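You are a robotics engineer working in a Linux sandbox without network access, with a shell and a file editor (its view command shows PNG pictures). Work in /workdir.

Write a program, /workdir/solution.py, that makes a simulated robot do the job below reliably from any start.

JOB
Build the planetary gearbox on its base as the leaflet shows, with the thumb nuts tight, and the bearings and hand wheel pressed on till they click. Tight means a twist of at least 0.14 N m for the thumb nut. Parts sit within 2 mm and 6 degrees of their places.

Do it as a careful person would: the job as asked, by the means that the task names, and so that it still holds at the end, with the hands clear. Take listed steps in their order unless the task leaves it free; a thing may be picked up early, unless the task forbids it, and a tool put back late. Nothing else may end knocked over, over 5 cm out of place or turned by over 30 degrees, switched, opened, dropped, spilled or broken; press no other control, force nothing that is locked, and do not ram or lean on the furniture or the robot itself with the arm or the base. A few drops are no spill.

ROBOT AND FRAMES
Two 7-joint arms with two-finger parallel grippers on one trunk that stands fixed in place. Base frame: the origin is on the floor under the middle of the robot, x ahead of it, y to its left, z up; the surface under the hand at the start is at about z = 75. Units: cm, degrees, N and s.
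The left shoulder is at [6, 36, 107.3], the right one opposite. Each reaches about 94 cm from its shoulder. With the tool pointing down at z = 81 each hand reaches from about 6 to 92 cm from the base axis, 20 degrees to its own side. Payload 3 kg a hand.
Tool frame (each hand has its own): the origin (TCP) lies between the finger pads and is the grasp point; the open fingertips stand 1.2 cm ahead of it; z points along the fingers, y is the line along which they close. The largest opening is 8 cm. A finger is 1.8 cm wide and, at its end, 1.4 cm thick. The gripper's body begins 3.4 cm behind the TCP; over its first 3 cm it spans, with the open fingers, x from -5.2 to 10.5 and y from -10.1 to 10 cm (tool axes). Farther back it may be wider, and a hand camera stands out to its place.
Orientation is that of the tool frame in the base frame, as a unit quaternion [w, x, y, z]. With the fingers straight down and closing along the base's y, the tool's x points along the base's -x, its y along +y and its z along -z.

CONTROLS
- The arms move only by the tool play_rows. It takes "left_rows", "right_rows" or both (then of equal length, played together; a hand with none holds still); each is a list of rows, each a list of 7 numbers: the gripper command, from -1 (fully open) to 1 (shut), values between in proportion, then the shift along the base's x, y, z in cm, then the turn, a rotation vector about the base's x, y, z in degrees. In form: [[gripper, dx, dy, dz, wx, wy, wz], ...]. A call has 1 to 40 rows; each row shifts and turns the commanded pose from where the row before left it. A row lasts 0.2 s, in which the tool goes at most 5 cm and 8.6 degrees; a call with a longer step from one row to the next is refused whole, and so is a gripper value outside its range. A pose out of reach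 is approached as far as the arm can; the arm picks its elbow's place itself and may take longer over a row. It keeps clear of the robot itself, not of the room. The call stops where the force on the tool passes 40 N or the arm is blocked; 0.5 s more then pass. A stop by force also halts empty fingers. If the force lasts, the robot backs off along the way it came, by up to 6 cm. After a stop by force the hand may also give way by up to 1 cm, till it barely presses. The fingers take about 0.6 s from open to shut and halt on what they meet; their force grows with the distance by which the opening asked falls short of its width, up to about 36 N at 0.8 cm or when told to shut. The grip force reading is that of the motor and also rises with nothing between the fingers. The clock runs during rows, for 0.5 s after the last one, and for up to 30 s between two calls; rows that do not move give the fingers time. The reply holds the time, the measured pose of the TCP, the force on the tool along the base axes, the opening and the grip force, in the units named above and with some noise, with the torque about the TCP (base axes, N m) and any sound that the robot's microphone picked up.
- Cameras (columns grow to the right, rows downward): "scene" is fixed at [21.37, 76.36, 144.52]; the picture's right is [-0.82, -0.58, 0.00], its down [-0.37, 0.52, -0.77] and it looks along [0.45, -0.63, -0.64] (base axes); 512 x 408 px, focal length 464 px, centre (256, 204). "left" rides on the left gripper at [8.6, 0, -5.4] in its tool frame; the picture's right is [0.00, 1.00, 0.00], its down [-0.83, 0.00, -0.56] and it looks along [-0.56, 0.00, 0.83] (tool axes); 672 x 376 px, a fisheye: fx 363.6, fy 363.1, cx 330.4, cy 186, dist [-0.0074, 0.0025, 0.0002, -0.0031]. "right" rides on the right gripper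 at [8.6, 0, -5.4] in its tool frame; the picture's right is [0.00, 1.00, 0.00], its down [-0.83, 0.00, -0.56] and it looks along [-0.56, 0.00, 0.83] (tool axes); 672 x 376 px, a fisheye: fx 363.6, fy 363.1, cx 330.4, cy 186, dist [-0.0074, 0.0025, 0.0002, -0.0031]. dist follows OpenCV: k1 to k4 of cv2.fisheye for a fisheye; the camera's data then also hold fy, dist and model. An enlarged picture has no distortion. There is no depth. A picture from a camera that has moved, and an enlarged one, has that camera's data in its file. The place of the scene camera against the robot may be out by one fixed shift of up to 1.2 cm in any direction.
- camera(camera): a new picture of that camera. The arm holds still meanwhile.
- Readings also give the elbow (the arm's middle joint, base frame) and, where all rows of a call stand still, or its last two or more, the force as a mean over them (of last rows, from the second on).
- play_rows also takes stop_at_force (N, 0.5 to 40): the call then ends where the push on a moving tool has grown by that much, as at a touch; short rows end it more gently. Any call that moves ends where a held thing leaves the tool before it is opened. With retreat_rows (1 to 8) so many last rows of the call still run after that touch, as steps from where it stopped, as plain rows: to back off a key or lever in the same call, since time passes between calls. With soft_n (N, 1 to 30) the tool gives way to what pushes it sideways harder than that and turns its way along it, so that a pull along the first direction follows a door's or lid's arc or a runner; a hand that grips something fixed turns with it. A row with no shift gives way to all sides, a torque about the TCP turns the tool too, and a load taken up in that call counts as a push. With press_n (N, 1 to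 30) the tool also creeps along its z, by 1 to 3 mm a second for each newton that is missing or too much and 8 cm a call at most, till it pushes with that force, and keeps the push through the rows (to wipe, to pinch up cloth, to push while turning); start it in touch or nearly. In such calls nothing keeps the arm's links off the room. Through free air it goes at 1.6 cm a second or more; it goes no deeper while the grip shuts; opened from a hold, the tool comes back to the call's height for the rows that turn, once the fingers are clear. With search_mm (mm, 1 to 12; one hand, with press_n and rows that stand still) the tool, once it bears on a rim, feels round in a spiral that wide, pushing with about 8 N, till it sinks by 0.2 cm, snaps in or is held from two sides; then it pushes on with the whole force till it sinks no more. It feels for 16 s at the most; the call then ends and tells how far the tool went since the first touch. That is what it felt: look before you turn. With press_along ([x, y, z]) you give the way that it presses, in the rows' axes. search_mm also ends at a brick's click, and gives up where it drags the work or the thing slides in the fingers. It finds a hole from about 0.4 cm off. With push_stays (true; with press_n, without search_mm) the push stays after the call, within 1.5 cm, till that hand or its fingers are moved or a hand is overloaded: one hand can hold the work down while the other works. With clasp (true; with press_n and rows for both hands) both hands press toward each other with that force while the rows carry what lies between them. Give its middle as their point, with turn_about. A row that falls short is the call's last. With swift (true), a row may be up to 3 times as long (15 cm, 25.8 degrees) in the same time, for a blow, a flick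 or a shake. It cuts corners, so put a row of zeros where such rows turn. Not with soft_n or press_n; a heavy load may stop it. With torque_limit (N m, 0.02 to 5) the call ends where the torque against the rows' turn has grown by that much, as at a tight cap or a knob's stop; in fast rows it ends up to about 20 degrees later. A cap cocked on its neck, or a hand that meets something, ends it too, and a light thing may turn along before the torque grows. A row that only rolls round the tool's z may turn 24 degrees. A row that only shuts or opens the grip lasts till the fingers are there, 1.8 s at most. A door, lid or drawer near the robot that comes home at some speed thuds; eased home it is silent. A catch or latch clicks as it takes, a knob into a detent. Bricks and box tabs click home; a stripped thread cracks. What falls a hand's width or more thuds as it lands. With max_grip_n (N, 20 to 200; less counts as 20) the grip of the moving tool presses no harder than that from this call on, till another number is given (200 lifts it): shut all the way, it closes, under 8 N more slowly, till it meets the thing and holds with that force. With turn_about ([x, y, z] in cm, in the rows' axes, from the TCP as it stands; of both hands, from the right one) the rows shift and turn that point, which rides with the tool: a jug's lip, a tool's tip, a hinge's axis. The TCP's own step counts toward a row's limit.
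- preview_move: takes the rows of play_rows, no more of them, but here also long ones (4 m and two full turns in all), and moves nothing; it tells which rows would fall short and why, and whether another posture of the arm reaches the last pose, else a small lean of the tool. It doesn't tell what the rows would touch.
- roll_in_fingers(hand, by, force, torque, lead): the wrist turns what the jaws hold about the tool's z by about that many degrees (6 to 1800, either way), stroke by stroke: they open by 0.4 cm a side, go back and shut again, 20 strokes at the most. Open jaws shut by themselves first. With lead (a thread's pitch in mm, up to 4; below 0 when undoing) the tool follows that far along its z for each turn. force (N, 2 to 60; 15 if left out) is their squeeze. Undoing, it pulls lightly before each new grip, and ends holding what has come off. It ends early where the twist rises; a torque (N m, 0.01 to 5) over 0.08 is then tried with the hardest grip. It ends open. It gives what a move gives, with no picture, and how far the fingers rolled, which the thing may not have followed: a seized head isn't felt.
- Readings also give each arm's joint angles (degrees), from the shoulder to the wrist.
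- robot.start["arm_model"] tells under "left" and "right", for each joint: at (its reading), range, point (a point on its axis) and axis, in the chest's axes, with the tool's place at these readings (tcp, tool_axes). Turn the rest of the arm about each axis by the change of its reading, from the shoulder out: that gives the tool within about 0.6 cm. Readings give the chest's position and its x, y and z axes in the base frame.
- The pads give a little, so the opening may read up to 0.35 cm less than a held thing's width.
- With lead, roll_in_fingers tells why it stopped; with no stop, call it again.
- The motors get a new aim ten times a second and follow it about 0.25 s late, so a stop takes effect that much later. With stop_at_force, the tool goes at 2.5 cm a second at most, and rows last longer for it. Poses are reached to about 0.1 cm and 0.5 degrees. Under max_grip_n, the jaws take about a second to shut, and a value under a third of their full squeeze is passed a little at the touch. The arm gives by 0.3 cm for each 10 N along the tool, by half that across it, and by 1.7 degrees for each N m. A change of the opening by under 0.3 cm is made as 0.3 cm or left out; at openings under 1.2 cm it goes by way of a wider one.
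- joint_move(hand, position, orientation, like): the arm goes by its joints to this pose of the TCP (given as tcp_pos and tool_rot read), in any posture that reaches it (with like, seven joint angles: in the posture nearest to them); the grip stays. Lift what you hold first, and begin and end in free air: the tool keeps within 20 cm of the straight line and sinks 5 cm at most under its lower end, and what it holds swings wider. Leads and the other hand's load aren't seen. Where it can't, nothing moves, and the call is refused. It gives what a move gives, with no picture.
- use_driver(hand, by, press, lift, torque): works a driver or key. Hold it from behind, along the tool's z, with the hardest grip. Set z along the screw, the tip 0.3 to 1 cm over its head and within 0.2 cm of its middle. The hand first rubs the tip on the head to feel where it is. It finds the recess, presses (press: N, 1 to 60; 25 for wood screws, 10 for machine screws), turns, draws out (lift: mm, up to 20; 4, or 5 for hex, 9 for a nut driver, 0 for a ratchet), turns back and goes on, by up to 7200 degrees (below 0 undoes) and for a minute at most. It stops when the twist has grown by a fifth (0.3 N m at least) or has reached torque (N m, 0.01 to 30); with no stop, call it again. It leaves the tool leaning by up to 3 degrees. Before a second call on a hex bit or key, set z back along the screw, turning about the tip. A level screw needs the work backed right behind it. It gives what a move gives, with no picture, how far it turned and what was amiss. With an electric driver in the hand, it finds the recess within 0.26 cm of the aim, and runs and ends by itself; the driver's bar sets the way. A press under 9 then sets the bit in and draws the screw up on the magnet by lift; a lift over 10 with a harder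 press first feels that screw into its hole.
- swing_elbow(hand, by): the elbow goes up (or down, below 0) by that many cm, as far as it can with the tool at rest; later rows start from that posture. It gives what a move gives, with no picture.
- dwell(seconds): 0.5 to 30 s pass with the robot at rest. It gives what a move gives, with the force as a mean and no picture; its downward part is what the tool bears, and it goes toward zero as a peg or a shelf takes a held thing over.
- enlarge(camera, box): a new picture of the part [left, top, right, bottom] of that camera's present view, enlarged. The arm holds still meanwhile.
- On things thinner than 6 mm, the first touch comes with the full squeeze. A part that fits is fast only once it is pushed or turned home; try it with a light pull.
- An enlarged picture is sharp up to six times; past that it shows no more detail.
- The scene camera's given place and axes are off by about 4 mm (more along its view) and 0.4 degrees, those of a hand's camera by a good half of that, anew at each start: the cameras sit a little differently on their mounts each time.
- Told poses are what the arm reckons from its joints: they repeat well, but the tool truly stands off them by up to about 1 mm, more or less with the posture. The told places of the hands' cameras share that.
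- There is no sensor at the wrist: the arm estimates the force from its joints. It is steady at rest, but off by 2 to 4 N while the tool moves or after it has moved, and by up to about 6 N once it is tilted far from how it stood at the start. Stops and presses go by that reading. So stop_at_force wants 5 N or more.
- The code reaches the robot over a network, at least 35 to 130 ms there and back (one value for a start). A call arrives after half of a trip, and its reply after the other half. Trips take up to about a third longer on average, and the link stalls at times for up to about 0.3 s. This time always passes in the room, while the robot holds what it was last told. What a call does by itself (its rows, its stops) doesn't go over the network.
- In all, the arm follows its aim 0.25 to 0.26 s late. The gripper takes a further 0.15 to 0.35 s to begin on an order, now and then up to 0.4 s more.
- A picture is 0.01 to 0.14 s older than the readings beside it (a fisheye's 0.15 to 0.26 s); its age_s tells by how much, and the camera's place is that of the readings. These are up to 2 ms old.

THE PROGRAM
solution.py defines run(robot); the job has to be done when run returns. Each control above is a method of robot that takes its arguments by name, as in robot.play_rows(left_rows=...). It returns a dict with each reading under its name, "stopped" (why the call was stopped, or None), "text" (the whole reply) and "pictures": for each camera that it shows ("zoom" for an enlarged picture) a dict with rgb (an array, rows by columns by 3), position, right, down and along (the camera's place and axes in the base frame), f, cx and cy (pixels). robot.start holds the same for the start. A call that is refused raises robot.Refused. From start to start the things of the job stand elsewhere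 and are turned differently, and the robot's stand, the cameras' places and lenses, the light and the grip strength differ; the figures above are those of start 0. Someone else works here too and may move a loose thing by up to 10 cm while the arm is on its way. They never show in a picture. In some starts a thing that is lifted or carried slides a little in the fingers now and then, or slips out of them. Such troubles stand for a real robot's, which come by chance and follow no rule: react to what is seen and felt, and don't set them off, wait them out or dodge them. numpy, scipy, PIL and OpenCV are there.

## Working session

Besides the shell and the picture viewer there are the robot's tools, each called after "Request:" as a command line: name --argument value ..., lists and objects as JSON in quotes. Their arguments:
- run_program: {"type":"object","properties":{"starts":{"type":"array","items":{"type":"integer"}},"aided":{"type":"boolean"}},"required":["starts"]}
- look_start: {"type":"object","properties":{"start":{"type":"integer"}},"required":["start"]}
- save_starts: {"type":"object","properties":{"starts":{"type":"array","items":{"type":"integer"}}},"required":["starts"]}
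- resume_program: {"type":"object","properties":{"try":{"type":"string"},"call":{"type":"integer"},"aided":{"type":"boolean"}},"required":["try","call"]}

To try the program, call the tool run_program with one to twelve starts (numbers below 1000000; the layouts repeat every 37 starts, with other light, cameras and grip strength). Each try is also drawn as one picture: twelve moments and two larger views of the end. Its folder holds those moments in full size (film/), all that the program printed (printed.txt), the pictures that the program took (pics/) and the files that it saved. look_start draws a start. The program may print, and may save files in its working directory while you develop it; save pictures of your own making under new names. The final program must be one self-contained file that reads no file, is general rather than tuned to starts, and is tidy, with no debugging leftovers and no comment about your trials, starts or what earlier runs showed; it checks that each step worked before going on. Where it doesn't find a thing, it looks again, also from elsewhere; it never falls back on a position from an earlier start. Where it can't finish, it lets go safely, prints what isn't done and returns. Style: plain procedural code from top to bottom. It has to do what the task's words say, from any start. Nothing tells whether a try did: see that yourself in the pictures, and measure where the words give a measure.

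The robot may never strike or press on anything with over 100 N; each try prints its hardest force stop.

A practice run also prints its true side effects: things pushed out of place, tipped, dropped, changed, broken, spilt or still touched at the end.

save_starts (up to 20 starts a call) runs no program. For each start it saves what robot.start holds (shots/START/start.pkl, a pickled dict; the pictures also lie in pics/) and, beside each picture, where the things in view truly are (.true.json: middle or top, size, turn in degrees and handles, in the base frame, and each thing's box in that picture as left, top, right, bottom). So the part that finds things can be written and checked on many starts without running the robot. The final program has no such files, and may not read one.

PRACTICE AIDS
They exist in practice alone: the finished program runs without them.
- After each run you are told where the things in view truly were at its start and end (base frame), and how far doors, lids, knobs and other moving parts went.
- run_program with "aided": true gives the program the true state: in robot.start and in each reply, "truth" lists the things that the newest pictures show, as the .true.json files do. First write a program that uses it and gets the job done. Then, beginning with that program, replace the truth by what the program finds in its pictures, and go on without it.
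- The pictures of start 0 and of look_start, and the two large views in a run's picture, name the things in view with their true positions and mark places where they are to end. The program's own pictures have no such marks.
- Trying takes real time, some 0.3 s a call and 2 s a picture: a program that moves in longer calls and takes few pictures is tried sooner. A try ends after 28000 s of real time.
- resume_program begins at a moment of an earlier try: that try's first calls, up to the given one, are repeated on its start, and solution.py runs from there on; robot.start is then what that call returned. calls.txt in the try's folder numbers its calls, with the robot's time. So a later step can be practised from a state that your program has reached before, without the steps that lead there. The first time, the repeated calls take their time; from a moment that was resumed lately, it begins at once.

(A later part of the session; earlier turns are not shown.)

```bash
cd /workdir && cat src/a_shapes.py src/b_vision.py
```

```text
from types import SimpleNamespace

import cv2
import numpy as np
from scipy.spatial.transform import Rotation

TABLE, TRAY = 75.0, 75.4
STUD_RING, PIN_RING = 3.6, 1.62
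THIRDS = (0.0, 120.0, 240.0)
UP = np.array([0.0, 0.0, 1.0])
PAINTS = {"ground": (112, 112, 104), "steel": (130, 130, 127), "black": (25, 25, 24), "white": (180, 180, 168),
          "yellow": (200, 170, 40), "orange": (175, 70, 18), "red": (160, 20, 25), "blue": (35, 70, 165),
          "green": (40, 115, 45), "teal": (20, 110, 105), "purple": (75, 35, 135), "brass": (170, 120, 35),
          "rubber": (25, 25, 24)}
PAINT_NUMBER = {name: i for i, name in enumerate(PAINTS)}


def turn(angle, axis="z"):
    return Rotation.from_euler(axis, angle, degrees=True).as_matrix()


def toward(angle, length=1.0):
    return length * np.array([np.cos(np.radians(angle)), np.sin(np.radians(angle)), 0.0])


def bearing_of(vector):
    return float(np.degrees(np.arctan2(vector[1], vector[0])))


def wrap(angle, period=360.0):
    return (angle + period / 2) % period - period / 2


def circle(radius, centre=(0, 0), corners=48):
    a = np.arange(corners) * 2 * np.pi / corners
    return np.stack([centre[0] + radius * np.cos(a), centre[1] + radius * np.sin(a)], 1)


def rectangle(x, y, centre=(0, 0)):
    return np.array([[x, -y], [x, y], [-x, y], [-x, -y]]) / 2 + centre


def rosette(half, count):
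    """An outline of `count` like sectors; `half` gives the upper half of the one on the x axis."""
    half = np.array(half, float)
    sector = np.vstack([half[::-1] * [1, -1], half])
    return np.vstack([sector @ turn(360 * i / count)[:2, :2].T for i in range(count)])


def prism(outline, foot, top, paint, holes=(), chamfer=0.0, marks="tfcl", relief=0.0):
    """An upright solid. marks: which edges to trust (top, foot, crease, limb)."""
    loops = [outline] + [hole[::-1] for hole in holes]
    points, normals = [], []
    for loop in loops:
        side = np.roll(loop, -1, 0) - loop
        length = np.linalg.norm(side, axis=1)
        ends = np.cumsum(length)
        count = max(20, int(ends[-1] / (0.05 + ends[-1] / 400)))
        along = (np.arange(count) + 0.5) * ends[-1] / count
        k = np.searchsorted(ends, along)
        unit = side[k] / length[k, None]
        points.append(loop[k] + unit * (along - ends[k] + length[k])[:, None])
        normals.append(unit[:, ::-1] * [1, -1])
    return dict(loops=loops, points=points, normals=normals, foot=foot, top=top, paint=PAINT_NUMBER[paint],
                chamfer=chamfer, marks=marks, relief=relief)


def lugged(radius=2.98, lug=0.7):
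    cap = [(STUD_RING + lug * np.cos(a), lug * np.sin(a)) for a in np.radians(np.arange(7.5, 90, 15))]
    arc = [(radius * np.cos(a), radius * np.sin(a)) for a in np.linspace(np.arcsin(lug / radius), np.radians(57.5), 10)]
    return rosette(cap + arc, 3)


def posts(ring, radius, foot, top, paint, chamfer=0.0, marks="tl"):
    return [prism(circle(radius, toward(a, ring), 24), foot, top, paint, (), chamfer, marks) for a in THIRDS]


GEAR = rosette([(0.95, 0.058), (0.869, 0.098), (0.788, 0.131), (0.707, 0.138), (0.607, 0.13), (0.592, 0.18)], 9)
RING_TEETH = rosette([(2.625, 0.07), (2.495, 0.118), (2.36, 0.17), (2.3, 0.19)], 27)
LUG_HOLES = [circle(0.325, toward(a, STUD_RING), 24) for a in THIRDS]
SHAPES = {
    "base": [prism(rectangle(10.95, 11.95), 0, 0.8, "steel", (), 0.04, "tc"),
             prism(lugged(), 0.8, 1.38, "black", marks="tfl"),
             prism(circle(2.4), 1.38, 1.9, "black", [circle(1.52)], 0.03, "tcl"),
             *posts(STUD_RING, 0.69, 0.8, 3.3, "black", marks="tfl"), *posts(STUD_RING, 0.293, 3.3, 8.87, "steel", 0.1)],
    "bearing": [prism(circle(1.5), 0, 0.9, "steel", [circle(1.257)], 0.03, "tfc", 0.03),
                prism(circle(0.782), 0, 0.9, "steel", [circle(0.495)], 0.03, "tc"),
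                prism(circle(1.257), 0, 0.85, "rubber", [circle(0.782)], marks="")],
    "output carrier": [prism(circle(0.48), 0, 0.9, "white", marks=""),
                       prism(circle(2.25, corners=64), 0.9, 1.89, "white", (), 0.06),
                       *posts(PIN_RING, 0.25, 1.89, 2.98, "steel", 0.08)],
    "upper carrier": [prism(circle(2.25, corners=64), 0, 1.02, "green", [rectangle(0.94, 0.94)], 0.1, relief=0.04),
                      *posts(PIN_RING, 0.25, 1.02, 2.08, "steel", 0.08)],
    "planet": [prism(GEAR, 0, 1.21, "yellow", [circle(0.262, corners=24)], 0.11, relief=0.04)],
    "sun gear": [prism(GEAR, 0, 1.27, "orange", (), 0.1, relief=0.04),
                 prism(rectangle(0.89, 0.89), 1.27, 2.28, "orange", (), 0.11)],
    "input gear": [prism(GEAR, 0, 1.2, "red", (), 0.1, relief=0.04),
                   prism(circle(0.48), 1.2, 4.1, "red", (), 0.1, "tl")],
    "ring gear": [prism(lugged(), 0, 1.2, "blue", [RING_TEETH] + LUG_HOLES, 0.1, relief=0.04)],
    "spacer ring": [prism(lugged(), 0, 1.12, "white", [circle(2.626, corners=64)] + LUG_HOLES, 0.07, relief=0.04)],
    "cover": [prism(lugged(), 0, 1.02, "teal", [circle(1.51)] + LUG_HOLES, 0.1, relief=0.04),
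              prism(circle(1.51), 0, 0.46, "teal", [circle(0.64)], marks="t")],
    "thumb nut": [prism(circle(1.067), 0, 1.4, "black", [circle(0.473)], 0.03, "tfl"),
                  prism(circle(0.473), 0, 1.4, "brass", [circle(0.33)], marks="tc")],
    "hand wheel": [prism(circle(1.48), 0, 1.77, "purple", (), 0.03)],
    "tray": [prism(rectangle(20.4, 33.5), 0, 1.0, "steel", [rectangle(19.6, 32.7)], marks="t")],
    "stand": [prism(circle(0.7), 0, 0.9, "steel")],
    "finger": [prism(rectangle(1.9, 1.5, (0, 0.71)), -0.03, 1.9, "black", marks=""),
               prism(rectangle(2.1, 2.2, (0, 1.35)), 1.9, 3.0, "black", marks=""),
               prism(rectangle(2.3, 2.2, (0, 2.1)), 3.0, 4.6, "white", marks="")],
}
SYMMETRY = {"base": 360, "output carrier": 120, "upper carrier": 360, "planet": 40, "sun gear": 360, "input gear": 40,
            "ring gear": 120, "spacer ring": 120, "cover": 120, "tray": 180}
# For the gears: the turns from which a fit is tried again.
TOOTH_TURNS = {"planet": (10, -10, 20), "input gear": (10, -10, 20), "sun gear": (90, 180, 270, 10, -10, 20)}
LOOKALIKE = {"base": 120, "upper carrier": 120, "sun gear": 40}


CHROMA_AXES = np.array([[1, -1, 0], [1, 1, -2]]) / np.array([[2 ** 0.5], [6 ** 0.5]])
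PAINT_CHROMA = np.array([CHROMA_AXES @ c / (np.mean(c) + 20) for c in PAINTS.values()])


def thing(kind, place, yaw=0.0):
    """A part's pose: p is the middle of its underside, R its axes."""
    return dict(kind=kind, p=np.array(place, float), R=turn(yaw))


def yaw_of(part):
    return bearing_of(part["R"][:, 0])


def project(view, points):
    q = (points - view["eye"]) @ view["axes"].T
    return q[..., :2] / np.maximum(q[..., 2:], 0.5) * view["f"] + view["centre"]


def gradients(view, blur):
    """Gradients of brightness and two colour channels, each relative to the local brightness."""
    if blur not in view["gradients"]:
        rgb = view["rgb"].astype(np.float32)
        level = cv2.GaussianBlur(rgb.mean(2), (0, 0), 4 + blur) + 20
        channels = cv2.GaussianBlur(rgb @ np.vstack([[1 / 3] * 3, CHROMA_AXES]).T.astype(np.float32), (0, 0), blur)
        gain = 2.5 * (blur + 0.7) / 8 / level[..., None]
        view["gradients"][blur] = [cv2.Sobel(channels, cv2.CV_32F, 1 - i, i) * gain for i in (0, 1)]
    return view["gradients"][blur]


def render(view, parts):
    """Per pixel: the height of the nearest surface, its paint, and the number of its part (0: none)."""
    slices = []
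    for number, part in enumerate(parts, 1):
        for solid in SHAPES[part["kind"]]:
            flat = np.vstack(solid["loops"]) @ part["R"][:, :2].T + part["p"]
            cuts = np.cumsum([len(loop) for loop in solid["loops"]])[:-1]
            heights = np.linspace(solid["foot"], solid["top"], int((solid["top"] - solid["foot"]) / 0.07) + 2)
            pixels = project(view, flat + heights[:, None, None] * part["R"][:, 2])
            pixels = np.clip(pixels * 8, -1e5, 1e5).round().astype(np.int32)
            for z, loops in zip(heights, pixels):
                slices.append((part["p"][2] + z, solid["paint"], number, np.split(loops, cuts)))
    slices.sort(key=lambda s: s[0])
    index = np.zeros(view["rgb"].shape[:2], np.int32)
    for i, s in enumerate(slices, 1):
        cv2.fillPoly(index, s[3], i, shift=3)
    return index, np.array([(0, 0, 0)] + [s[:3] for s in slices])


def outline_points(view, part):
    """Points on the part's edges as this view would see them, with each edge's way and its outward way."""
    eye = (view["eye"] - part["p"]) @ part["R"]
    found = []
    for number, solid in enumerate(SHAPES[part["kind"]]):
        c = solid["chamfer"]
        for loop, (p, n) in enumerate(zip(solid["points"], solid["normals"])):
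            facing = ((eye[:2] - p) * n).sum(1)
            flat = (-facing > eye[2] - solid["top"]) * 1.0
            p, n = np.pad(p, ((0, 0), (0, 1))), np.pad(n, ((0, 0), (0, 1)))
            way = np.cross(UP, n)
            edges = {"t": (facing < 0, p - c * n * flat[:, None] + np.outer(solid["top"] - c + c * flat, UP), n + UP / 2),
                     "c": (facing > 0, p + (solid["top"] - c) * UP, n),
                     "f": (facing > 0, p + (solid["foot"] + solid["relief"]) * UP, n - UP / 2)}
            for mark, (chosen, points, outward) in edges.items():
                if mark in solid["marks"]:
                    tag = np.tile([number, loop, "tfcl".index(mark)], (chosen.sum(), 1))
                    found.append(np.hstack([points[chosen], way[chosen], outward[chosen], tag]))
            if "l" in solid["marks"] and loop == 0:
                heights = np.arange(solid["foot"] + 0.12, solid["top"] - c - 0.03, 0.1)
                for i in np.flatnonzero(facing * np.roll(facing, -1) < 0):
                    j = (i + 1) % len(p)
                    side = np.cross(UP, eye - p[i])
                    side *= np.sign(side @ (n[i] + n[j])) / np.linalg.norm(side)
                    at = p[i] if (p[i] - p[j]) @ side > 0 else p[j]
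                    found.append(np.hstack([at + np.outer(heights, UP), np.tile([*UP, *side, number, 0, 3], (len(heights), 1))]))
    found = np.vstack(found)
    return found[:, :3] @ part["R"].T + part["p"], found[:, 3:6] @ part["R"].T, found[:, 6:9] @ part["R"].T, found[:, 9:].astype(int)


def backdrop(view, others):
    return render(view, [*others, *view["fingers"]])


def visible_edges(view, part, behind):
    """The part's edge points that nothing in the backdrop hides, with the colour step expected across each."""
    points, way, outward, tag = outline_points(view, part)
    pixel = project(view, points)
    along = project(view, points + 0.01 * way) - pixel
    normal = along[:, ::-1] * [1, -1] / (np.linalg.norm(along, axis=1, keepdims=True) + 1e-9)
    normal *= np.where(((project(view, points + 0.01 * outward) - pixel) * normal).sum(1) < 0, -1, 1)[:, None]
    scale = view["f"] / np.linalg.norm(part["p"] - view["eye"])
    size = np.array(view["rgb"].shape[1::-1])
    beside = np.clip(pixel + normal * (1.5 + 0.05 * scale) * [[[-1]], [[1]]], 0, size - 1).round().astype(int)
    own, rest = [table[index[beside[..., 1], beside[..., 0]]] for index, table in (render(view, [part]), behind)]
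    inner, outer = np.where(own[..., :1] >= rest[..., :1], own, rest * [1, 1, 0])
    level = (points - part["p"]) @ part["R"][:, 2] + part["p"][2]
    crease = tag[:, 2] == 2
    seen = (inner[:, 2] == 1) & (inner[:, 0] < level + np.where(tag[:, 2] % 2, 0.45, 0.15))
    seen &= (outer[:, 0] < level + np.where(crease, 0.1, 0.02)) & (pixel > 4).all(1) & (pixel < size - 5).all(1)
    colour = PAINT_CHROMA[outer[:, 1].astype(int)] - PAINT_CHROMA[inner[:, 1].astype(int)]
    amount = np.linalg.norm(colour, axis=1, keepdims=True)
    colour = np.where(amount > 0.3, colour / (amount + 1e-9), 0)
    slope = np.stack([((project(view, points + d) - pixel) * normal).sum(1) for d in 1e-3 * np.eye(3)], 1) * 1e3
    weight = np.where(crease & (amount[:, 0] <= 0.3) & (inner[:, 1] == outer[:, 1]), 0.35, 1.0)
    edges = dict(points=points, pixel=pixel, normal=normal, colour=colour, slope=slope, weight=weight, tag=tag, outward=outward)
    return {name: value[seen] for name, value in edges.items()} | {"scale": scale}


def edge_strength(view, edges, pixels, blur):
    """How strongly the picture shows each edge at the given pixels (points by trials by 2)."""
    g, h = [cv2.remap(slope, pixels.astype(np.float32), None, cv2.INTER_LINEAR) for slope in gradients(view, blur)]
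    nx, ny = edges["normal"].T[:, :, None, None].astype(np.float32)
    colour = edges["colour"].astype(np.float32)
    across, along = [np.where(colour.any(1)[:, None], np.einsum("ptc,pc->pt", step[..., 1:], colour),
                              np.sqrt(np.einsum("ptc,ptc->pt", step, step))) for step in (g * nx + h * ny, h * nx - g * ny)]
    return across - 0.5 * np.abs(along)


def measure_edges(view, edges, reach):
    """For each edge point: how far along its normal the picture's edge lies (pixels), and a weight."""
    span = max(3.0, reach * edges["scale"])
    trials = np.linspace(-span, span, 2 * int(min(span, 20)) + 3)
    strength = edge_strength(view, edges, edges["pixel"][:, None] + trials[:, None] * edges["normal"][:, None],
                             1.2 if span < 25 else 2.5)
    peak = (strength[:, 1:-1] >= strength[:, :-2]) & (strength[:, 1:-1] > strength[:, 2:])
    k = 1 + np.argmax(peak * strength[:, 1:-1] * (1 - 0.6 * (trials[1:-1] / span) ** 2), 1)
    a, b, c = [strength[np.arange(len(k)), k + i] for i in (-1, 0, 1)]
    offset = trials[k] + np.clip((a - c) / (2 * (a - 2 * b + c) - 1e-9), -0.5, 0.5) * (trials[1] - trials[0])
    return offset, edges["weight"] * peak.any(1) * np.clip((b - 0.04) / 0.25, 0, 1)


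def robust_solve(rows, offsets, weights, width, spread, drift):
    """Least squares that ignores offsets far beyond `width`; the unknowns stay about `spread` from -drift."""
    x = np.zeros(rows.shape[1])
    stiffness = 1 / np.array(spread, float) ** 2
    for factor in (4, 2, 1.4, 1, 1, 1):
        w = weights / (1 + ((offsets - rows @ x) / (factor * width)) ** 2) ** 2 / width ** 2 / 8
        x = np.linalg.solve(rows.T @ (rows * w[:, None]) + np.diag(stiffness), rows.T @ (w * offsets) - stiffness * drift)
    return x


def pose_rows(edges, part):
    return np.hstack([edges["slope"], np.cross(edges["points"] - part["p"], edges["slope"]) * np.pi / 180])


def moved(part, step):
    return part | dict(p=part["p"] + step[:3], R=Rotation.from_rotvec(step[3:], degrees=True).as_matrix() @ part["R"])


def fit(views, part, others=(), slide=1.0, rise=0.01, tilt=0.01, reach=0.15):
    """Draws the part's model onto the pictures' edges. Its score is the share of edges that were found."""
    drift = np.zeros(6)
    spread = [slide, slide, rise, tilt, tilt, 20 if part["kind"] in SYMMETRY else 0.01]
    backdrops = [backdrop(view, others) for view in views]
    for reach in (reach, reach * 0.7, 0.08, 0.06, 0.05):
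        table = []
        for view, behind in zip(views, backdrops):
            edges = visible_edges(view, part, behind)
            if len(edges["pixel"]) >= 15:
                offsets, weights = measure_edges(view, edges, reach)
                lengths = np.column_stack([pose_rows(edges, part), offsets, np.ones_like(offsets)]) / edges["scale"]
                table.append(np.column_stack([lengths, weights, edges["weight"]]))
        if not table:
            return part | dict(score=0.0)
        table = np.vstack(table)
        rows, (offsets, pixel, weights, trust) = table[:, :6], table[:, 6:].T
        step = robust_solve(rows, offsets, weights, np.maximum(reach / 3, 0.8 * pixel), spread, drift)
        part, drift = moved(part, step), drift + step
    near = np.abs(offsets - rows @ step) < np.maximum(0.03, 1.2 * pixel)
    return part | dict(score=float((np.minimum(2 * weights, trust) * near).sum() / trust.sum()))


def best_fit(view, part, others, shifts, **freedom):
    """Teeth offer false fits, so a fit that does not convince is tried again from the given shifts and other turns."""
    best = part | dict(score=0.0)
    for angle in (0, *TOOTH_TURNS.get(part["kind"], ())):
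        for shift in shifts:
            if best["score"] < 0.8:
                trial = fit([view], moved(part, np.array([*shift, 0, 0, angle])), others, **freedom)
                best = trial if trial["score"] > best["score"] + 0.04 else best
    return best


def convincing(seen):
    return seen["score"] > (0.7 if seen["kind"] in TOOTH_TURNS else 0.55)


def search(view, part, others=(), span=0.6, turns=(0,), step=0.08):
    """The part's best place on a level grid round its present one, at the best of the given turns."""
    line = np.arange(-round(span / step), round(span / step) + 1) * step
    shifts = np.array([(x, y, 0) for x in line for y in line])
    best, behind = part | dict(score=0.0), backdrop(view, others)
    for angle in turns:
        trial = part | dict(R=turn(angle) @ part["R"])
        edges = visible_edges(view, trial, behind)
        if len(edges["pixel"]) < 15:
            continue
        blur = float(np.clip(round(0.5 * step * edges["scale"]), 1, 6))
        chosen = np.linspace(0, len(edges["pixel"]) - 1, 220).astype(int)
        edges = {name: value[chosen] for name, value in edges.items() if name != "scale"}
        strength = edge_strength(view, edges, project(view, edges["points"][:, None] + shifts), blur)
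        scores = edges["weight"] @ np.tanh(np.maximum(strength, 0) / 0.3) / edges["weight"].sum()
        if scores.max() > best["score"]:
            best = trial | dict(p=part["p"] + shifts[scores.argmax()], score=float(scores.max()))
    return best


def likeliest_turn(view, part, others):
    """Teeth, pins and studs look alike at several turns; the square that goes with them tells which one it is."""
    if part["kind"] not in LOOKALIKE:
        return part
    trials = [part | dict(R=part["R"] @ turn(angle)) for angle in range(0, 360, LOOKALIKE[part["kind"]])]
    best = max(trials, key=lambda trial: search(view, trial, others, 0, step=0.03)["score"])
    return fit([view], best, others, reach=0.1)


def match(view, part, others, span):
    """Looks for the part within `span` of where it is thought to be, at any turn."""
    period = LOOKALIKE.get(part["kind"], SYMMETRY.get(part["kind"], 1))
    found = search(view, part, others, span, np.arange(0, period, 5), max(0.08, span / 8))
    return likeliest_turn(view, fit([view], found, others), others)
```

```bash
cd /workdir && cat src/c_detect.py src/d_arm.py
```

```text
CELL = 0.25
GRID = np.dstack(np.meshgrid(np.arange(44, 108, CELL), np.arange(-72, 76, CELL), indexing="ij"))
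# Per paint: its hue, how far the hue may be off, and the least saturation.
HUES = {"yellow": (47, 14, 0.58), "orange": (17, 8, 0.65), "red": (0, 9, 0.65), "blue": (225, 20, 0.45),
        "green": (123, 25, 0.42), "teal": (175, 20, 0.5), "purple": (266, 20, 0.45), "brass": (35, 15, 0.45)}
# Per part: how many there are, and the patch it makes: paint, inner and outer radius, height.
KIT = {"base": (1, "black", 0, 3.0, 1.6), "bearing": (2, "rubber", 0.75, 1.3, 0.85),
       "output carrier": (1, "white", 0, 2.25, 1.5), "upper carrier": (1, "green", 0, 2.25, 0.6),
       "planet": (6, "yellow", 0, 0.9, 0.8), "sun gear": (1, "orange", 0, 0.9, 1.0), "input gear": (1, "red", 0, 0.9, 0.9),
       "ring gear": (2, "blue", 2.2, 3.1, 0.7), "spacer ring": (1, "white", 2.5, 3.1, 0.7), "cover": (1, "teal", 0, 3.0, 0.6),
       "thumb nut": (3, "black", 0, 1.1, 0.8), "hand wheel": (1, "purple", 0, 1.5, 1.0)}


def disc(radius):
    reach = int(np.ceil(radius))
    return (np.hypot(*np.mgrid[-reach:reach + 1, -reach:reach + 1]) <= radius).astype(np.uint8)


def grown(mask, radius):
    return cv2.distanceTransform((~mask).astype(np.uint8), cv2.DIST_L2, 5) <= radius


def table_scale(view):
    """Pixels to a cm on the table, in the middle of the picture."""
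    return view["f"] * -view["axes"][2, 2] / (view["eye"][2] - TABLE)


def layers(view):
    """Where the picture shows each paint, edges, and bare table or tray; "open" is where no finger is in the way."""
    if "layers" not in view:
        smooth = cv2.GaussianBlur(view["rgb"], (0, 0), 1)
        hue, saturation, value = cv2.cvtColor(smooth.astype(np.float32) / 255, cv2.COLOR_RGB2HSV).transpose(2, 0, 1)
        usual = cv2.medianBlur(smooth.max(2), 151) / 255
        level = np.log(cv2.GaussianBlur(value, (0, 0), 1) + 0.06)
        steepness = np.hypot(cv2.Sobel(level, -1, 1, 0), cv2.Sobel(level, -1, 0, 1)) / 8 * table_scale(view)
        found = {paint: (np.abs(wrap(hue - middle)) < off) & (saturation > least) & (value > 0.25 * usual)
                 for paint, (middle, off, least) in HUES.items()}
        found["black"] = (value < 0.45 * usual) & (value * saturation < 0.15 * usual)
        found["rubber"] = (value < 0.75 * cv2.morphologyEx(value, cv2.MORPH_CLOSE, disc(0.4 * table_scale(view)))) & (
            value < 0.8 * usual) & (value * saturation < 0.2 * usual)
        found["white"] = (value > 1.13 * usual) & (saturation < 0.2)
        found["clutter"] = (value < 0.45 * usual) | (saturation > 0.55)
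        found["bare"] = (steepness < 0.6) & ~found["clutter"]
        warmth = (smooth @ [1.0, 1.0, -2.0]) / (smooth.sum(2) + 10.0) * ~found["clutter"]
        nearby = [cv2.GaussianBlur(layer.astype(np.float32), (0, 0), 25) for layer in (warmth, ~found["clutter"])]
        found["warmth"] = np.clip((warmth - nearby[0] / (nearby[1] + 0.01)) / 0.03, -1, 1) * ~found["clutter"]
        found["open"] = ~grown(backdrop(view, view["carried"])[0] > 0, 22)
        view["layers"] = {name: layer * found["open"] for name, layer in found.items()}
    return view["layers"]


def on_grid(view, picture, height):
    """The picture as it falls on the grid's cells at the given height."""
    pixels = project(view, np.dstack([GRID, np.full(GRID.shape[:2], height)])).astype(np.float32)
    return cv2.remap(picture.astype(np.float32), pixels, None, cv2.INTER_LINEAR)


def mosaic(views, pictures, height):
    """One picture for each view, put together on the grid, each cell from the nearest camera that sees it."""
    distances = [np.linalg.norm(GRID - view["eye"][:2], axis=2) + 1e3 * (on_grid(view, layers(view)["open"], height) < 0.99)
                 for view in views]
    return np.choose(np.argmin(distances, 0), [on_grid(view, picture, height) for view, picture in zip(views, pictures)])


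def peaks(response, least, apart):
    """The grid cells at which the response has its peaks, the highest first."""
    cells = np.argwhere((response > least) & (response >= cv2.dilate(response, disc(3))))
    chosen = []
    for cell in cells[np.argsort(-response[tuple(cells.T)])]:
        if all(np.linalg.norm(cell - other) * CELL > apart for other in chosen):
            chosen.append(cell)
    return [tuple(cell) for cell in chosen]


def find_front_edge(views):
    """The x at which the table begins."""
    bare = mosaic(views, [layers(view)["bare"] for view in views], TABLE)
    seen = mosaic(views, [layers(view)["open"] for view in views], TABLE)
    return float(GRID[np.argmax(bare.sum(1) / (seen.sum(1) + 1) > 0.6), 0, 0])


def find_trays(views):
    """The trays, which are bluer than the table round them."""
    warmth = mosaic(views, [layers(view)["warmth"] for view in views], TABLE + 0.7)
    offsets = np.dstack(np.mgrid[-88:89, -88:89]) * CELL
    best, angles = np.zeros_like(warmth), np.zeros_like(warmth)
    for angle in range(-90, 90):
        outside = (np.abs(offsets @ turn(angle)[:2, :2]) - [10.5, 17.0]).max(2)
        kernel = outside * np.exp(-(outside / 0.7) ** 2)
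        kernel = np.where(kernel > 0, kernel / kernel[kernel > 0].sum(), kernel / -kernel[kernel < 0].sum())
        response = cv2.filter2D(warmth, -1, kernel, borderType=cv2.BORDER_CONSTANT)
        angles[response > best] = angle
        best = np.maximum(best, response)
    return [thing("tray", [*GRID[cell], TABLE], angles[cell]) for cell in peaks(best, 0.6, 19)[:2]]


def floor_at(trays, place):
    return TRAY if any((np.abs((place[:2] - tray["p"][:2]) @ tray["R"][:2, :2]) < [10.0, 16.55]).all() for tray in trays) else TABLE


def patches(view, kind, front):
    """Places on the table where the picture has a patch of the part's paint and size."""
    count, paint, inner, outer, height = KIT[kind]
    radius = np.hypot(*np.mgrid[-24:25, -24:25]) * CELL
    body = (radius >= inner) & (radius <= outer)
    around = ((radius > 1.3 * outer + 0.5) & (radius < 1.3 * outer + 1.5)) | (radius < inner - 1)
    response = cv2.filter2D(on_grid(view, layers(view)[paint], TRAY + height), -1, body / body.sum() - around / around.sum())
    cells = peaks(response * (GRID[..., 0] > front) * (GRID[..., 0] < 96), 0.25, 1.5 * outer)
    return [GRID[cell] for cell in cells[:count + (2 if outer > 2 else 8)]]


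def paint_agreement(view, part, others):
    """Near 1 where the part's paint fills its shape in the picture, and ends at its outline."""
    masks, paint = layers(view), KIT[part["kind"]][1]
    index, table = render(view, [part, *others])
    shape = (table[:, 2] == 1)[index]
    scale = view["f"] / np.linalg.norm(part["p"] - view["eye"])
    around = grown(shape, 0.6 * scale) & ~grown(shape, 0.25 * scale)
    painted = shape & (table[:, 1] == PAINT_NUMBER[paint])[index]
    agreement = masks[paint][painted].sum() / (painted.sum() + 1) - masks[paint][around].sum() / (around.sum() + 1)
    if part["kind"] == "thumb nut":
        core = grown(shape & (table[:, 1] == PAINT_NUMBER["brass"])[index], 2)
        agreement *= min(1, 0.3 + 5 * masks["brass"][core].sum() / (core.sum() + 1))
    return float(agreement)


def find_parts(views, wanted, trays, front, known=()):
    """Finds in wide pictures up to wanted[kind] parts of each kind, apart from the known ones."""
    sightings = []
    for view in views:
        for kind in wanted:
            for place in patches(view, kind, front):
                if all(np.linalg.norm(place - other["p"][:2]) > KIT[other["kind"]][3] for other in known):
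                    part = match(view, thing(kind, [*place, floor_at(trays, place)]), trays, 0.5 + KIT[kind][3] / 6)
                    sightings.append(part | dict(score=part["score"] * paint_agreement(view, part, trays)))
    parts = []
    for part in sorted(sightings, key=lambda p: -p["score"]):
        apart = all(np.linalg.norm((part["p"] - other["p"])[:2]) > KIT[part["kind"]][3] + KIT[other["kind"]][3] - 0.6 for other in parts)
        if part["score"] > 0.22 and apart and sum(other["kind"] == part["kind"] for other in parts) < wanted[part["kind"]]:
            parts.append(part)
    return parts


def map_table(views, things, front):
    """Which cells are bare once the given things are away, and points on top of all else that lies about."""
    shapes = [render(view, things)[0] > 0 for view in views]
    explained = [grown(shape, 0.7 * table_scale(view)) for view, shape in zip(views, shapes)]
    on_table = GRID[..., 0] > front
    bare = mosaic(views, [layers(view)["bare"] | mask for view, mask in zip(views, explained)], TRAY) > 0.5
    clutter = mosaic(views, [layers(view)["clutter"] & ~mask for view, mask in zip(views, explained)], TRAY) > 0.5
    clutter = cv2.morphologyEx((clutter & on_table).astype(np.uint8), cv2.MORPH_CLOSE, disc(2))
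    depth = cv2.distanceTransform(clutter, cv2.DIST_L2, 5) * CELL
    return bare & on_table, np.dstack([GRID, TABLE + np.clip(3 * depth - 1, 0.7, 4.5)])[depth > 0]


DOWN = np.diag([-1.0, 1.0, -1.0])
TIP = 1.2
CRUISE = 87.5
SIDES = {"left": 1, "right": -1}


class Setback(Exception):
    """The present try at a step has failed, and the step is to be begun again."""


def note(job, reply):
    job.now.update(reply)
    if any(line.startswith("heard") and ("snap" in line or "click" in line) for line in reply["text"].splitlines()):
        job.clicked = True
    return reply


def holder(job):
    """The hand that holds a part, if any."""
    return next((hand for hand in SIDES if job.arms[hand].held), None)


def tool_axes(yaw, lean=0.0):
    """Fingers down; at yaw 0 the camera is on the robot's side, and a lean above 0 is toward the camera."""
    return turn(yaw) @ turn(-lean, "y") @ DOWN


def tool_pose(job, hand):
    w, x, y, z = job.now[hand + "_tool_rot"]
    return np.array(job.now[hand + "_tcp_pos"], float), Rotation.from_quat([x, y, z, w]).as_matrix()


def force_on(job, hand):
    return np.array(job.now[hand + "_wrist_force"], float)


def held_part(job, hand):
    """Where the thing in this hand is now."""
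    place, axes = tool_pose(job, hand)
    held = job.arms[hand].held
    return held | dict(p=place + axes @ held["p"], R=axes @ held["R"])


def take_hold(job, hand, part):
    place, axes = tool_pose(job, hand)
    job.arms[hand].held = part | dict(p=(part["p"] - place) @ axes, R=axes.T @ part["R"])


def resume_aim(job, hand):
    """Takes the commanded pose to be the measured one, as it is after a stop."""
    arm = job.arms[hand]
    arm.p, arm.R = tool_pose(job, hand)
    arm.yaw += wrap(bearing_of(arm.R[:, 1]) - 90 - arm.yaw)
    arm.lean = float(np.degrees(np.arcsin(arm.R[:, 2] @ toward(arm.yaw))))


def rest(job, hand):
    note(job, job.robot.dwell(seconds=0.5))
    resume_aim(job, hand)
    held = job.arms[hand].held
    if held and job.now[hand + "_gripper_width"] < GRIPS[held["kind"]][0] - 0.55:
        job.arms[hand].held, job.dropped = None, True
        raise Setback(f"the {held['kind']} slipped out of the fingers")


def play(job, hand, steps, **options):
    rows = [[job.arms[hand].jaws, *map(float, step)] for step in steps]
    return note(job, job.robot.play_rows(**{hand + "_rows": rows}, **options))


def glide(job, hand, place, yaw=None, lean=None, pace=4.0, **options):
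    """A straight move, `pace` cm a row. Tells whether it got to its end."""
    arm = job.arms[hand]
    start = np.array([*arm.p, arm.yaw, arm.lean])
    end = np.array([*place, arm.yaw if yaw is None else yaw, arm.lean if lean is None else lean])
    count = int(np.ceil(max(np.linalg.norm((end - start)[:3]) / pace, np.linalg.norm((end - start)[3:]) / 7.5, 1)))
    share = np.ones(count) if count < 3 or pace < 1 else np.array([0.3, 0.7, *np.ones(count - 1), 0.7, 0.3])
    points = start + np.outer(np.cumsum(share) / share.sum(), end - start)
    for i in range(0, len(points), 40):
        steps = []
        for point in points[i:i + 40]:
            axes = tool_axes(*point[3:])
            steps.append([*(point[:3] - arm.p), *Rotation.from_matrix(axes @ arm.R.T).as_rotvec(degrees=True)])
            arm.p, arm.R, arm.yaw, arm.lean = point[:3], axes, point[3], point[4]
        reply = play(job, hand, steps, **options)
        if reply["stopped"] or "out of reach" in reply["text"]:
            arm.yaw = min(points[i:i + 40, 3], key=lambda y: abs(wrap(bearing_of(tool_pose(job, hand)[1][:, 1]) - 90 - y)))
            rest(job, hand)
            return False
    return True


def spin(job, hand, by):
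    """Turns the upright tool about its own axis, anticlockwise from above."""
    arm, count = job.arms[hand], int(abs(by) // 22) + 1
    if play(job, hand, [[0, 0, 0, 0, 0, by / count]] * count)["stopped"]:
        arm.yaw += by / 2
        set_jaws(job, hand, job.now[hand + "_gripper_width"] + 0.8 * (not arm.held))
        rest(job, hand)
        raise Setback(f"the {hand} hand met something as it turned")
    arm.yaw += by
    arm.R = turn(by) @ arm.R


def set_jaws(job, hand, opening):
    job.arms[hand].jaws = float(np.clip(1 - opening / 4, -1, 1))
    play(job, hand, np.zeros((3, 6)))
    return job.now[hand + "_gripper_width"]


def spare_reach(job, hand, tip, axes):
    """How much farther from the shoulder the wrist could be."""
    flange = tip - (20.7 + TIP) * axes[:, 2] - job.arms[hand].shoulder
    axial = flange @ axes[:, 2]
    return 71.9 - float(np.hypot(axial, np.sqrt(flange @ flange - axial ** 2) - 8.8))


def outward_yaw(job, hand, place):
    """The yaw that turns the camera to the arm's shoulder."""
    return bearing_of(place - job.arms[hand].shoulder)


def distance_from(job, hand, place):
    return np.linalg.norm(place[..., :2] - job.arms[hand].shoulder[:2], axis=-1)


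def within_reach(job, hand, place, yaw, lean):
    """The place, drawn toward the shoulder as far as the arm needs."""
    axes = tool_axes(yaw, lean)
    return place - toward(outward_yaw(job, hand, place), max(0.6 - spare_reach(job, hand, place + TIP * axes[:, 2], axes), 0))


def travel(job, hand, place, yaw, lean=0.0, height=CRUISE):
    """Goes up to `height`, across, and down to the place, or as near to it as the arm reaches."""
    arm, place = job.arms[hand], within_reach(job, hand, np.array(place, float), yaw, lean)
    if arm.p[2] < height - 0.5:
        glide(job, hand, within_reach(job, hand, np.array([*arm.p[:2], height]), arm.yaw, arm.lean), pace=2.5)
    above = within_reach(job, hand, np.array([*place[:2], max(height, place[2])]), yaw, lean)
    way = np.linspace([*arm.p, arm.yaw, arm.lean], [*above, yaw, lean], 12)
    # A leaning hand reaches less far at other yaws, so it may have to turn upright and nearer to the shoulder.
    short = max(np.linalg.norm(within_reach(job, hand, point[:3], *point[3:]) - point[:3]) for point in way[1:-1])
    if short > 0.3:
        for point in way[[0, -1]]:
            inward = toward(outward_yaw(job, hand, point[:3]), max(distance_from(job, hand, point) - 77, 0))
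            glide(job, hand, point[:3] - inward, point[3], 0)
    arrived = glide(job, hand, above, yaw, lean) and (place[2] > height - 0.1 or glide(job, hand, place, pace=2.0))
    rest(job, hand)
    if not arrived:
        raise Setback(f"the {hand} hand did not get to {place.round()}")


def park(job, hand):
    if not job.arms[hand].parked:
        travel(job, hand, [58, 45 * SIDES[hand], 104], 0)
        job.arms[hand].parked = True


def call_on(job, hand):
    """Gets the other hand out of this one's way."""
    park(job, "left" if hand == "right" else "right")
    job.arms[hand].parked = False


def remounted(view, mount):
    """The view with its camera's pose corrected for how the camera sits on its mount."""
    eye, axes = view["told"]
    error = Rotation.from_rotvec(mount[3:] @ axes, degrees=True).as_matrix()
    return view | dict(eye=eye + mount[:3] @ axes, axes=axes @ error.T)


def take_picture(job, hand, box):
    picture = job.robot.enlarge(camera=hand, box=[int(v) for v in box])["pictures"]["zoom"]
    left, _, right = np.linalg.svd(np.array([picture["right"], picture["down"], picture["along"]], float))
    place, axes = tool_pose(job, hand)
    width = job.now[hand + "_gripper_width"]
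    fingers = [dict(kind="finger", p=place + axes @ [0, side * width / 2, TIP], R=axes @ np.diag([-side, side, -1.0]))
               for side in (1, -1)]
    view = dict(rgb=picture["rgb"], told=(np.array(picture["position"], float), left @ right), f=picture["f"],
                centre=np.array([picture["cx"], picture["cy"]]) - 0.5, gradients={}, fingers=fingers, hand=hand,
                carried=[held_part(job, hand)] if job.arms[hand].held else [])
    return remounted(view, job.arms[hand].mount)


def look(job, hand, centre, radius):
    """An enlarged picture of what lies within `radius` of `centre`."""
    arm = job.arms[hand]
    place, axes = tool_pose(job, hand)
    ray = arm.lens_axes @ ((centre - place) @ axes - arm.lens_place)
    off_axis = np.hypot(ray[0], ray[1]) + 1e-9
    middle = arm.lens_centre + arm.lens_f * np.arctan2(off_axis, ray[2]) * ray[:2] / off_axis
    half = np.clip(arm.lens_f * np.arctan(radius / np.linalg.norm(ray)), 54, arm.lens_size[1] / 2)
    middle = np.clip(middle, half, arm.lens_size - half)
    return take_picture(job, hand, (*(middle - half), *(middle + half)))


def new_job(robot):
    job = SimpleNamespace(robot=robot, now=dict(robot.start), arms={}, clicked=False, stale=True, dropped=False, base_lost=False,
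                          base_near=False, base=None, stack=[], loose=[], trays=[], stands=[])
    for hand in SIDES:
        picture = robot.start["pictures"][hand]
        place, axes = tool_pose(job, hand)
        job.arms[hand] = SimpleNamespace(
            yaw=0.0, jaws=-1.0, held=None, grip=None, tries=0, parked=False, calibrated=False, mount=np.zeros(6),
            lens_place=(picture["position"] - place) @ axes,
            lens_axes=np.array([picture["right"], picture["down"], picture["along"]]) @ axes, lens_f=picture["f"],
            lens_centre=np.array([picture["cx"], picture["cy"]]), lens_size=np.array(picture["rgb"].shape[1::-1]),
            shoulder=np.array(robot.start["chest position"]) + robot.start["arm_model"][hand]["point"][0])
        resume_aim(job, hand)
    return job
```

```bash
cd /workdir && cat src/e_plan.py src/f_survey.py
```

```text
# Boxes in the tool frame: from x, to x, from y, to y, and how far above the fingertips each begins.
FINGER_BOXES = np.array([[-0.9, 0.9, 0.0, 1.45, 0.0], [-0.9, 0.9, 0.3, 2.05, 1.7], [-0.9, 0.9, 0.8, 2.6, 2.5],
                         [-1.1, 1.1, 1.0, 2.65, 3.3]])
BODY_BOXES = np.array([[-1.97, 1.97, -10.1, 10.1, 4.6], [-5.2, 0, -2.5, 2.5, 5.7], [7.0, 10.5, -3.0, 3.0, 4.6],
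                       [0, 10.5, -3.0, 3.0, 7.6]])
# Per part: the width gripped, the hand's yaws against the part's, the farthest offset along the pads,
# and the heights of the fingertips over the part's underside, the best first.
GRIPS = {"bearing": (3.0, (0,), 0.45, (0.2, 0.42)),
         "output carrier": (4.5, range(0, 120, 5), 0.45, (1.1,)),
         "upper carrier": (4.5, range(0, 360, 10), 0.45, (0.2, 0.4)),
         "planet": (1.86, (10, 30), 0.3, (0.3, 0.55)),
         "sun gear": (0.89, (0, 90, 180, 270), 0.3, (1.45,)),
         "input gear": (0.96, (0, 10, 20, 30), 0.0, (2.4,)),
         "ring gear": (5.96, (0, 60), 0.6, (0.3,)),
         "spacer ring": (5.96, (0, 60), 0.6, (0.25,)),
         "cover": (5.96, (0, 60), 0.6, (0.2,)),
         "thumb nut": (2.12, (0,), 0.3, (0.5,)),
         "hand wheel": (2.96, (0,), 0.3, (0.8,))}
YAW_RANGE = {"left": (-195, 105), "right": (-105, 195)}
SMALL_LEANS = (0, 4, -4, 7, -8, 10, -12)
LARGE_LEANS = (0, 6, -6, 12, -12, -18, -24, -30, -36, -42)


def surface_points(kind):
    points = []
    grid = np.mgrid[-6:6.1:0.6, -6:6.1:0.6].reshape(2, -1).T
    for solid in SHAPES[kind]:
        rim = np.vstack([loop[::2] for loop in solid["points"]])
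        inside = [point for point in grid
                  if sum(cv2.pointPolygonTest(loop.astype(np.float32), point, False) > 0 for loop in solid["loops"]) == 1]
        points.append(np.pad(np.vstack([rim, *inside]), ((0, 0), (0, 1)), constant_values=solid["top"]))
        for level in np.arange(solid["top"] - 0.7, solid["foot"] + 0.7, -0.7):
            points.append(np.pad(rim, ((0, 0), (0, 1)), constant_values=level))
    return np.vstack(points)


SURFACES = {kind: surface_points(kind) for kind in SHAPES}


def surface_of(part):
    return SURFACES[part["kind"]] @ part["R"].T + part["p"]


def height_of(part):
    return max(solid["top"] for solid in SHAPES[part["kind"]])


def middle_of(part):
    return part["p"] + part["R"][:, 2] * height_of(part) / 2


def radius_of(part):
    return float(np.linalg.norm(surface_of(part) - middle_of(part), axis=1).max())


def neighbours(job, part):
    near = [other for other in (job.base, *job.stack, *job.loose, *job.stands)
            if other and other is not part and np.linalg.norm(other["p"] - part["p"]) < 18]
    return near + job.trays


def obstacles(job, place, part):
    """Points on all but the part that a hand might touch whose fingertips are at the place."""
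    things = [other for other in neighbours(job, dict(p=place)) if other is not part]
    points = np.vstack([job.clutter, *map(surface_of, things)])
    distance = np.linalg.norm((points - place)[:, :2], axis=1)
    return points[(distance < 13) & (points[:, 2] > place[2] + np.where(distance < 7.5, -0.8, 1.2))]


def clearance(points, tip, axes, shut, opened):
    """The least gap between the points and a hand that comes down to `tip` and moves its fingers there."""
    if not len(points):
        return 9.0
    x, y, z = ((points - tip) @ axes).T
    y = np.abs(y)
    boxes = np.vstack([FINGER_BOXES + [0, 0, shut / 2, opened / 2, 0], BODY_BOXES]).T[:, :, None]
    return float(np.max([boxes[0] - x, x - boxes[1], boxes[2] - y, y - boxes[3], boxes[4] + z], 0).min())


def like_yaws(pose):
    """The yaws at which a part would be as good as in this pose."""
    return yaw_of(pose) + np.array(pose.get("turns", np.arange(0, 360, SYMMETRY.get(pose["kind"], 10))))


def fingertips(part, grip, yaw):
    return part["p"] + grip.height * UP - toward(yaw, grip.offset)


def best_approach(job, hand, pose, grip, points, gap, liked=None):
    """Of the yaws that give this grip on a part in this pose: the best one's merit, its clearance, and the yaw."""
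    width = GRIPS[pose["kind"]][0]
    outward = outward_yaw(job, hand, pose["p"])
    low, high = np.add(YAW_RANGE[hand], outward)
    liked = outward if liked is None else liked
    best = (-np.inf, -np.inf, None)
    yaws = low + (like_yaws(pose) + grip.turn - low) % 360
    for yaw in sorted(yaws[yaws < high], key=lambda y: abs(y - liked)):
        cost = 0.15 * ((yaw - liked) / 90) ** 2
        tip, axes = fingertips(pose, grip, yaw), tool_axes(yaw, grip.lean)
        if 0.45 - cost > best[0] and spare_reach(job, hand, tip, axes) > 0.8:
            room = clearance(points, tip, axes, width, width + gap)
            if pose["kind"] in ("planet", "ring gear", "spacer ring", "cover"):
                own = surface_of(pose | dict(R=turn(yaw - grip.turn)))
                jutting = own[np.abs((own - tip) @ axes[:, 1]) > width / 2 + 0.05]
                room = min(room, 0.1 + clearance(jutting, tip, axes, width, width + gap))
            best = max(best, (min(room, 0.45) - cost - 3 * max(0.15 - room, 0), room, yaw))
    return best


def plan_grip(job, hand, part, goal, leans, least_room=0.03):
    """A grip that has room both where the part lies and where it goes, or None."""
    _, turns, farthest, heights = GRIPS[part["kind"]]
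    offsets = np.arange(-farthest, farthest + 0.01, 0.15)
    if goal.get("centred"):
        offsets, leans = (0,), (0,)
    grips = [SimpleNamespace(turn=angle, offset=offset - 0.01 * lean, height=height + 0.014 * abs(lean), lean=lean,
                             cost=0.25 * offset ** 2 + 0.015 * abs(lean) + 0.6 * (height - heights[0]))
             for angle in turns for offset in offsets for height in heights for lean in leans]
    here, there = [obstacles(job, end["p"] + heights[0] * UP, part) for end in (part, goal)]
    best, best_merit = None, -np.inf
    for grip in sorted(grips, key=lambda g: g.cost):
        if 0.9 - grip.cost <= best_merit + 0.03:
            break
        take_merit, take_room, grip.take_yaw = best_approach(job, hand, part, grip, here, 0.9)
        if take_room > least_room and take_merit + 0.45 - grip.cost > best_merit:
            liked = grip.take_yaw if abs(grip.lean) > 12 else None
            put_merit, put_room, grip.put_yaw = best_approach(job, hand, goal, grip, there, 0.45, liked)
            if put_room > 0.03 and put_merit + take_merit - grip.cost > best_merit:
                best, best_merit = grip, put_merit + take_merit - grip.cost
                grip.rooms = (take_room, put_room)
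    return best


def free_spots(job, part, hands):
    """Poses for the part on bare table or tray, the easiest for these hands first."""
    free = (job.bare & (GRID[..., 0] > job.front + 1)).astype(np.uint8)
    for other in (job.base, *job.loose, *job.stands, *job.trays):
        if other is not part:
            outline = (SHAPES[other["kind"]][other["kind"] == "output carrier"]["loops"][0] @ other["R"][:2, :2].T
                       + other["p"][:2] - GRID[0, 0]) / CELL
            cv2.drawContours(free, [outline[:, ::-1].round().astype(np.int32)], 0, 0, 4 if other["kind"] == "tray" else -1)
    room = cv2.distanceTransform(free, cv2.DIST_L2, 5) * CELL - np.linalg.norm(SURFACES[part["kind"]][:, :2], axis=1).max()
    merit = 50 + np.minimum(room, 3.5) - 0.02 * np.linalg.norm(GRID - part["p"][:2], axis=2)
    merit -= 0.5 * np.maximum(11 - np.linalg.norm(GRID - job.base["p"][:2], axis=2), 0)
    for hand, far in zip(hands, (77, 77 + 5 * (hands[0] != hands[1]))):
        merit -= 0.6 * np.maximum(distance_from(job, hand, GRID) - far, 0)
    merit *= room > 0.3
    spots = []
    while len(spots) < 10 and merit.max() > 0:
        place = GRID[np.unravel_index(merit.argmax(), merit.shape)]
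        spots.append(thing(part["kind"], [*place, floor_at(job.trays, place)]) | dict(turns=np.arange(0, 360, 10)))
        merit *= np.linalg.norm(GRID - place, axis=2) > 2.5
    return spots


# Where the hands go for wide pictures: x, y to the hand's own side, and yaw. The second round is for what is missing.
SURVEY_ROUNDS = [{"left": [(62, 22, 0), (62, 50, 0)], "right": [(62, 5, 0), (62, 33, 0)]},
                 {"left": [(74, 10, 0), (74, 38, 0), (68, 62, 0)], "right": [(74, 18, 0), (72, 48, 0)]}]
WIDE_BOX = (170, 0, 490, 320)


def wide_views(job, poses):
    views = []
    for hand in SIDES:
        call_on(job, hand)
        if job.arms[hand].jaws > -1 and not job.arms[hand].held:
            glide(job, hand, [*job.arms[hand].p[:2], max(job.arms[hand].p[2], CRUISE)])
            set_jaws(job, hand, 8)
        for x, y, yaw in poses[hand]:
            travel(job, hand, [x, y * SIDES[hand], 106], yaw)
            views.append(take_picture(job, hand, WIDE_BOX))
    return views


def still_loose(job):
    """How many parts of each kind should be lying about."""
    taken = [part["kind"] for part in (job.base, *job.stack, *(arm.held for arm in job.arms.values())) if part]
    return {kind: entry[0] - taken.count(kind) for kind, entry in KIT.items() if entry[0] > taken.count(kind)}


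def carried_along(job, base):
    """The built parts as they would stand with the base in this pose."""
    change = base["R"] @ job.base["R"].T
    return [part | dict(p=base["p"] + change @ (part["p"] - job.base["p"]), R=change @ part["R"]) for part in job.stack]


def shift_base(job, base):
    """The base, and with it all that is built on it, has been seen in a new pose."""
    for part, carried in zip(job.stack, carried_along(job, base)):
        part.update(carried)
    job.base.update(base)


def find_base(job, view, span, turns):
    """The base as this picture shows it, within `span` of where it is thought to be."""
    trials = []
    for angle in turns:
        base = job.base | dict(R=turn(angle) @ job.base["R"])
        trials.append(search(view, base, carried_along(job, base) + view["carried"], span, step=max(0.1, span / 30)))
    base = max(trials, key=lambda trial: trial["score"])
    return fit([view], base, carried_along(job, base) + view["carried"], rise=0.1, reach=0.4)


def take_stock(job, views):
    """Finds the trays, the loose parts and the clutter anew. Tells whether every part was seen."""
    if job.base_lost:
        base = max((find_base(job, view, 12, range(-180, 180, 6)) for view in views), key=lambda seen: seen["score"])
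        if base["score"] > 0.45:
            shift_base(job, base)
            job.base_lost = job.base_near = False
    views = [view | dict(carried=view["carried"] + job.stack) for view in views]
    job.front, job.trays = find_front_edge(views), find_trays(views)
    wanted = still_loose(job)
    job.loose = find_parts(views, wanted, job.trays, job.front, [job.base] if job.base else [])
    complete = len(job.loose) == sum(wanted.values())
    job.base = job.base or next((part for part in job.loose if part["kind"] == "base"), None)
    job.loose = [part for part in job.loose if part is not job.base]
    things = [part for part in (job.base, *job.stack, *job.loose, *job.stands, *job.trays) if part]
    job.bare, job.clutter = map_table(views, things, job.front)
    return complete and not job.base_lost


def survey(job):
    views = []
    for poses in SURVEY_ROUNDS:
        views += wide_views(job, poses)
        if take_stock(job, views):
            break
    if not job.base or job.base_lost:
        raise Setback("the base is not to be seen")
    job.stale = False


def solve_mount(views, part, others):
    """Finds the camera's mount error from views of one level part. Gives it with the part's pose."""
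    x = np.zeros(12 + 3 * len(views))
    spread = [0.3] * 3 + [0.4] * 3 + [2, 2, 0.08, 0.03, 0.03, 10] + [0.02] * (3 * len(views))
    for reach in (0.5, 0.4, 0.3, 0.25, 0.2, 0.12, 0.08, 0.06, 0.05):
        rows, offsets, weights = [], [], []
        for i, view in enumerate(views):
            view = remounted(view, x[:6])
            trial = moved(part, x[6:12] + [*x[12 + 3 * i:15 + 3 * i], 0, 0, 0])
            edges = visible_edges(view, trial, backdrop(view, others))
            offset, weight = measure_edges(view, edges, reach)
            block = np.zeros((len(offset), len(x)))
            block[:, :6] = -(pose_rows(edges, dict(p=view["eye"])).reshape(-1, 3) @ view["axes"].T).reshape(-1, 6)
            block[:, 6:12] = pose_rows(edges, trial)
            block[:, 12 + 3 * i:15 + 3 * i] = edges["slope"]
            rows.append(block / edges["scale"])
            offsets.append(offset / edges["scale"])
            weights.append(weight)
        x += robust_solve(np.vstack(rows), np.concatenate(offsets), np.concatenate(weights), reach / 3, spread, x)
    return x[:6], moved(part, x[6:12])


def calibrate(job, hand):
    """Looks at a large part from three sides, to learn how the hand's camera sits on its mount."""
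    large = [job.base, *(part for part in job.loose if part["kind"] in ("ring gear", "cover"))]
    part = min(large, key=lambda p: distance_from(job, hand, p["p"]) - 12 * (p is job.base))
    others, views = neighbours(job, part), []
    call_on(job, hand)
    for angle, height, back in ((0, 93, 3), (-80, 88, 0), (80, 88, 0)):
        yaw = outward_yaw(job, hand, part["p"]) + angle
        travel(job, hand, [*(part["p"] - toward(yaw, back))[:2], height], yaw)
        views.append(look(job, hand, middle_of(part), min(radius_of(part) + 1, 7.5)))
    seen = [fit([view], search(view, part, others, 0.8), others) for view in views]
    mount, pose = solve_mount(views, part | dict(p=np.mean([p["p"] for p in seen], 0)), others)
    if min(fit([remounted(view, mount)], pose, others, slide=0.02)["score"] for view in views) < 0.35:
        job.stale = True
        raise Setback(f"the {part['kind']} did not show clearly")
    job.arms[hand].mount, job.arms[hand].calibrated = mount, True
    part.update(pose)
```

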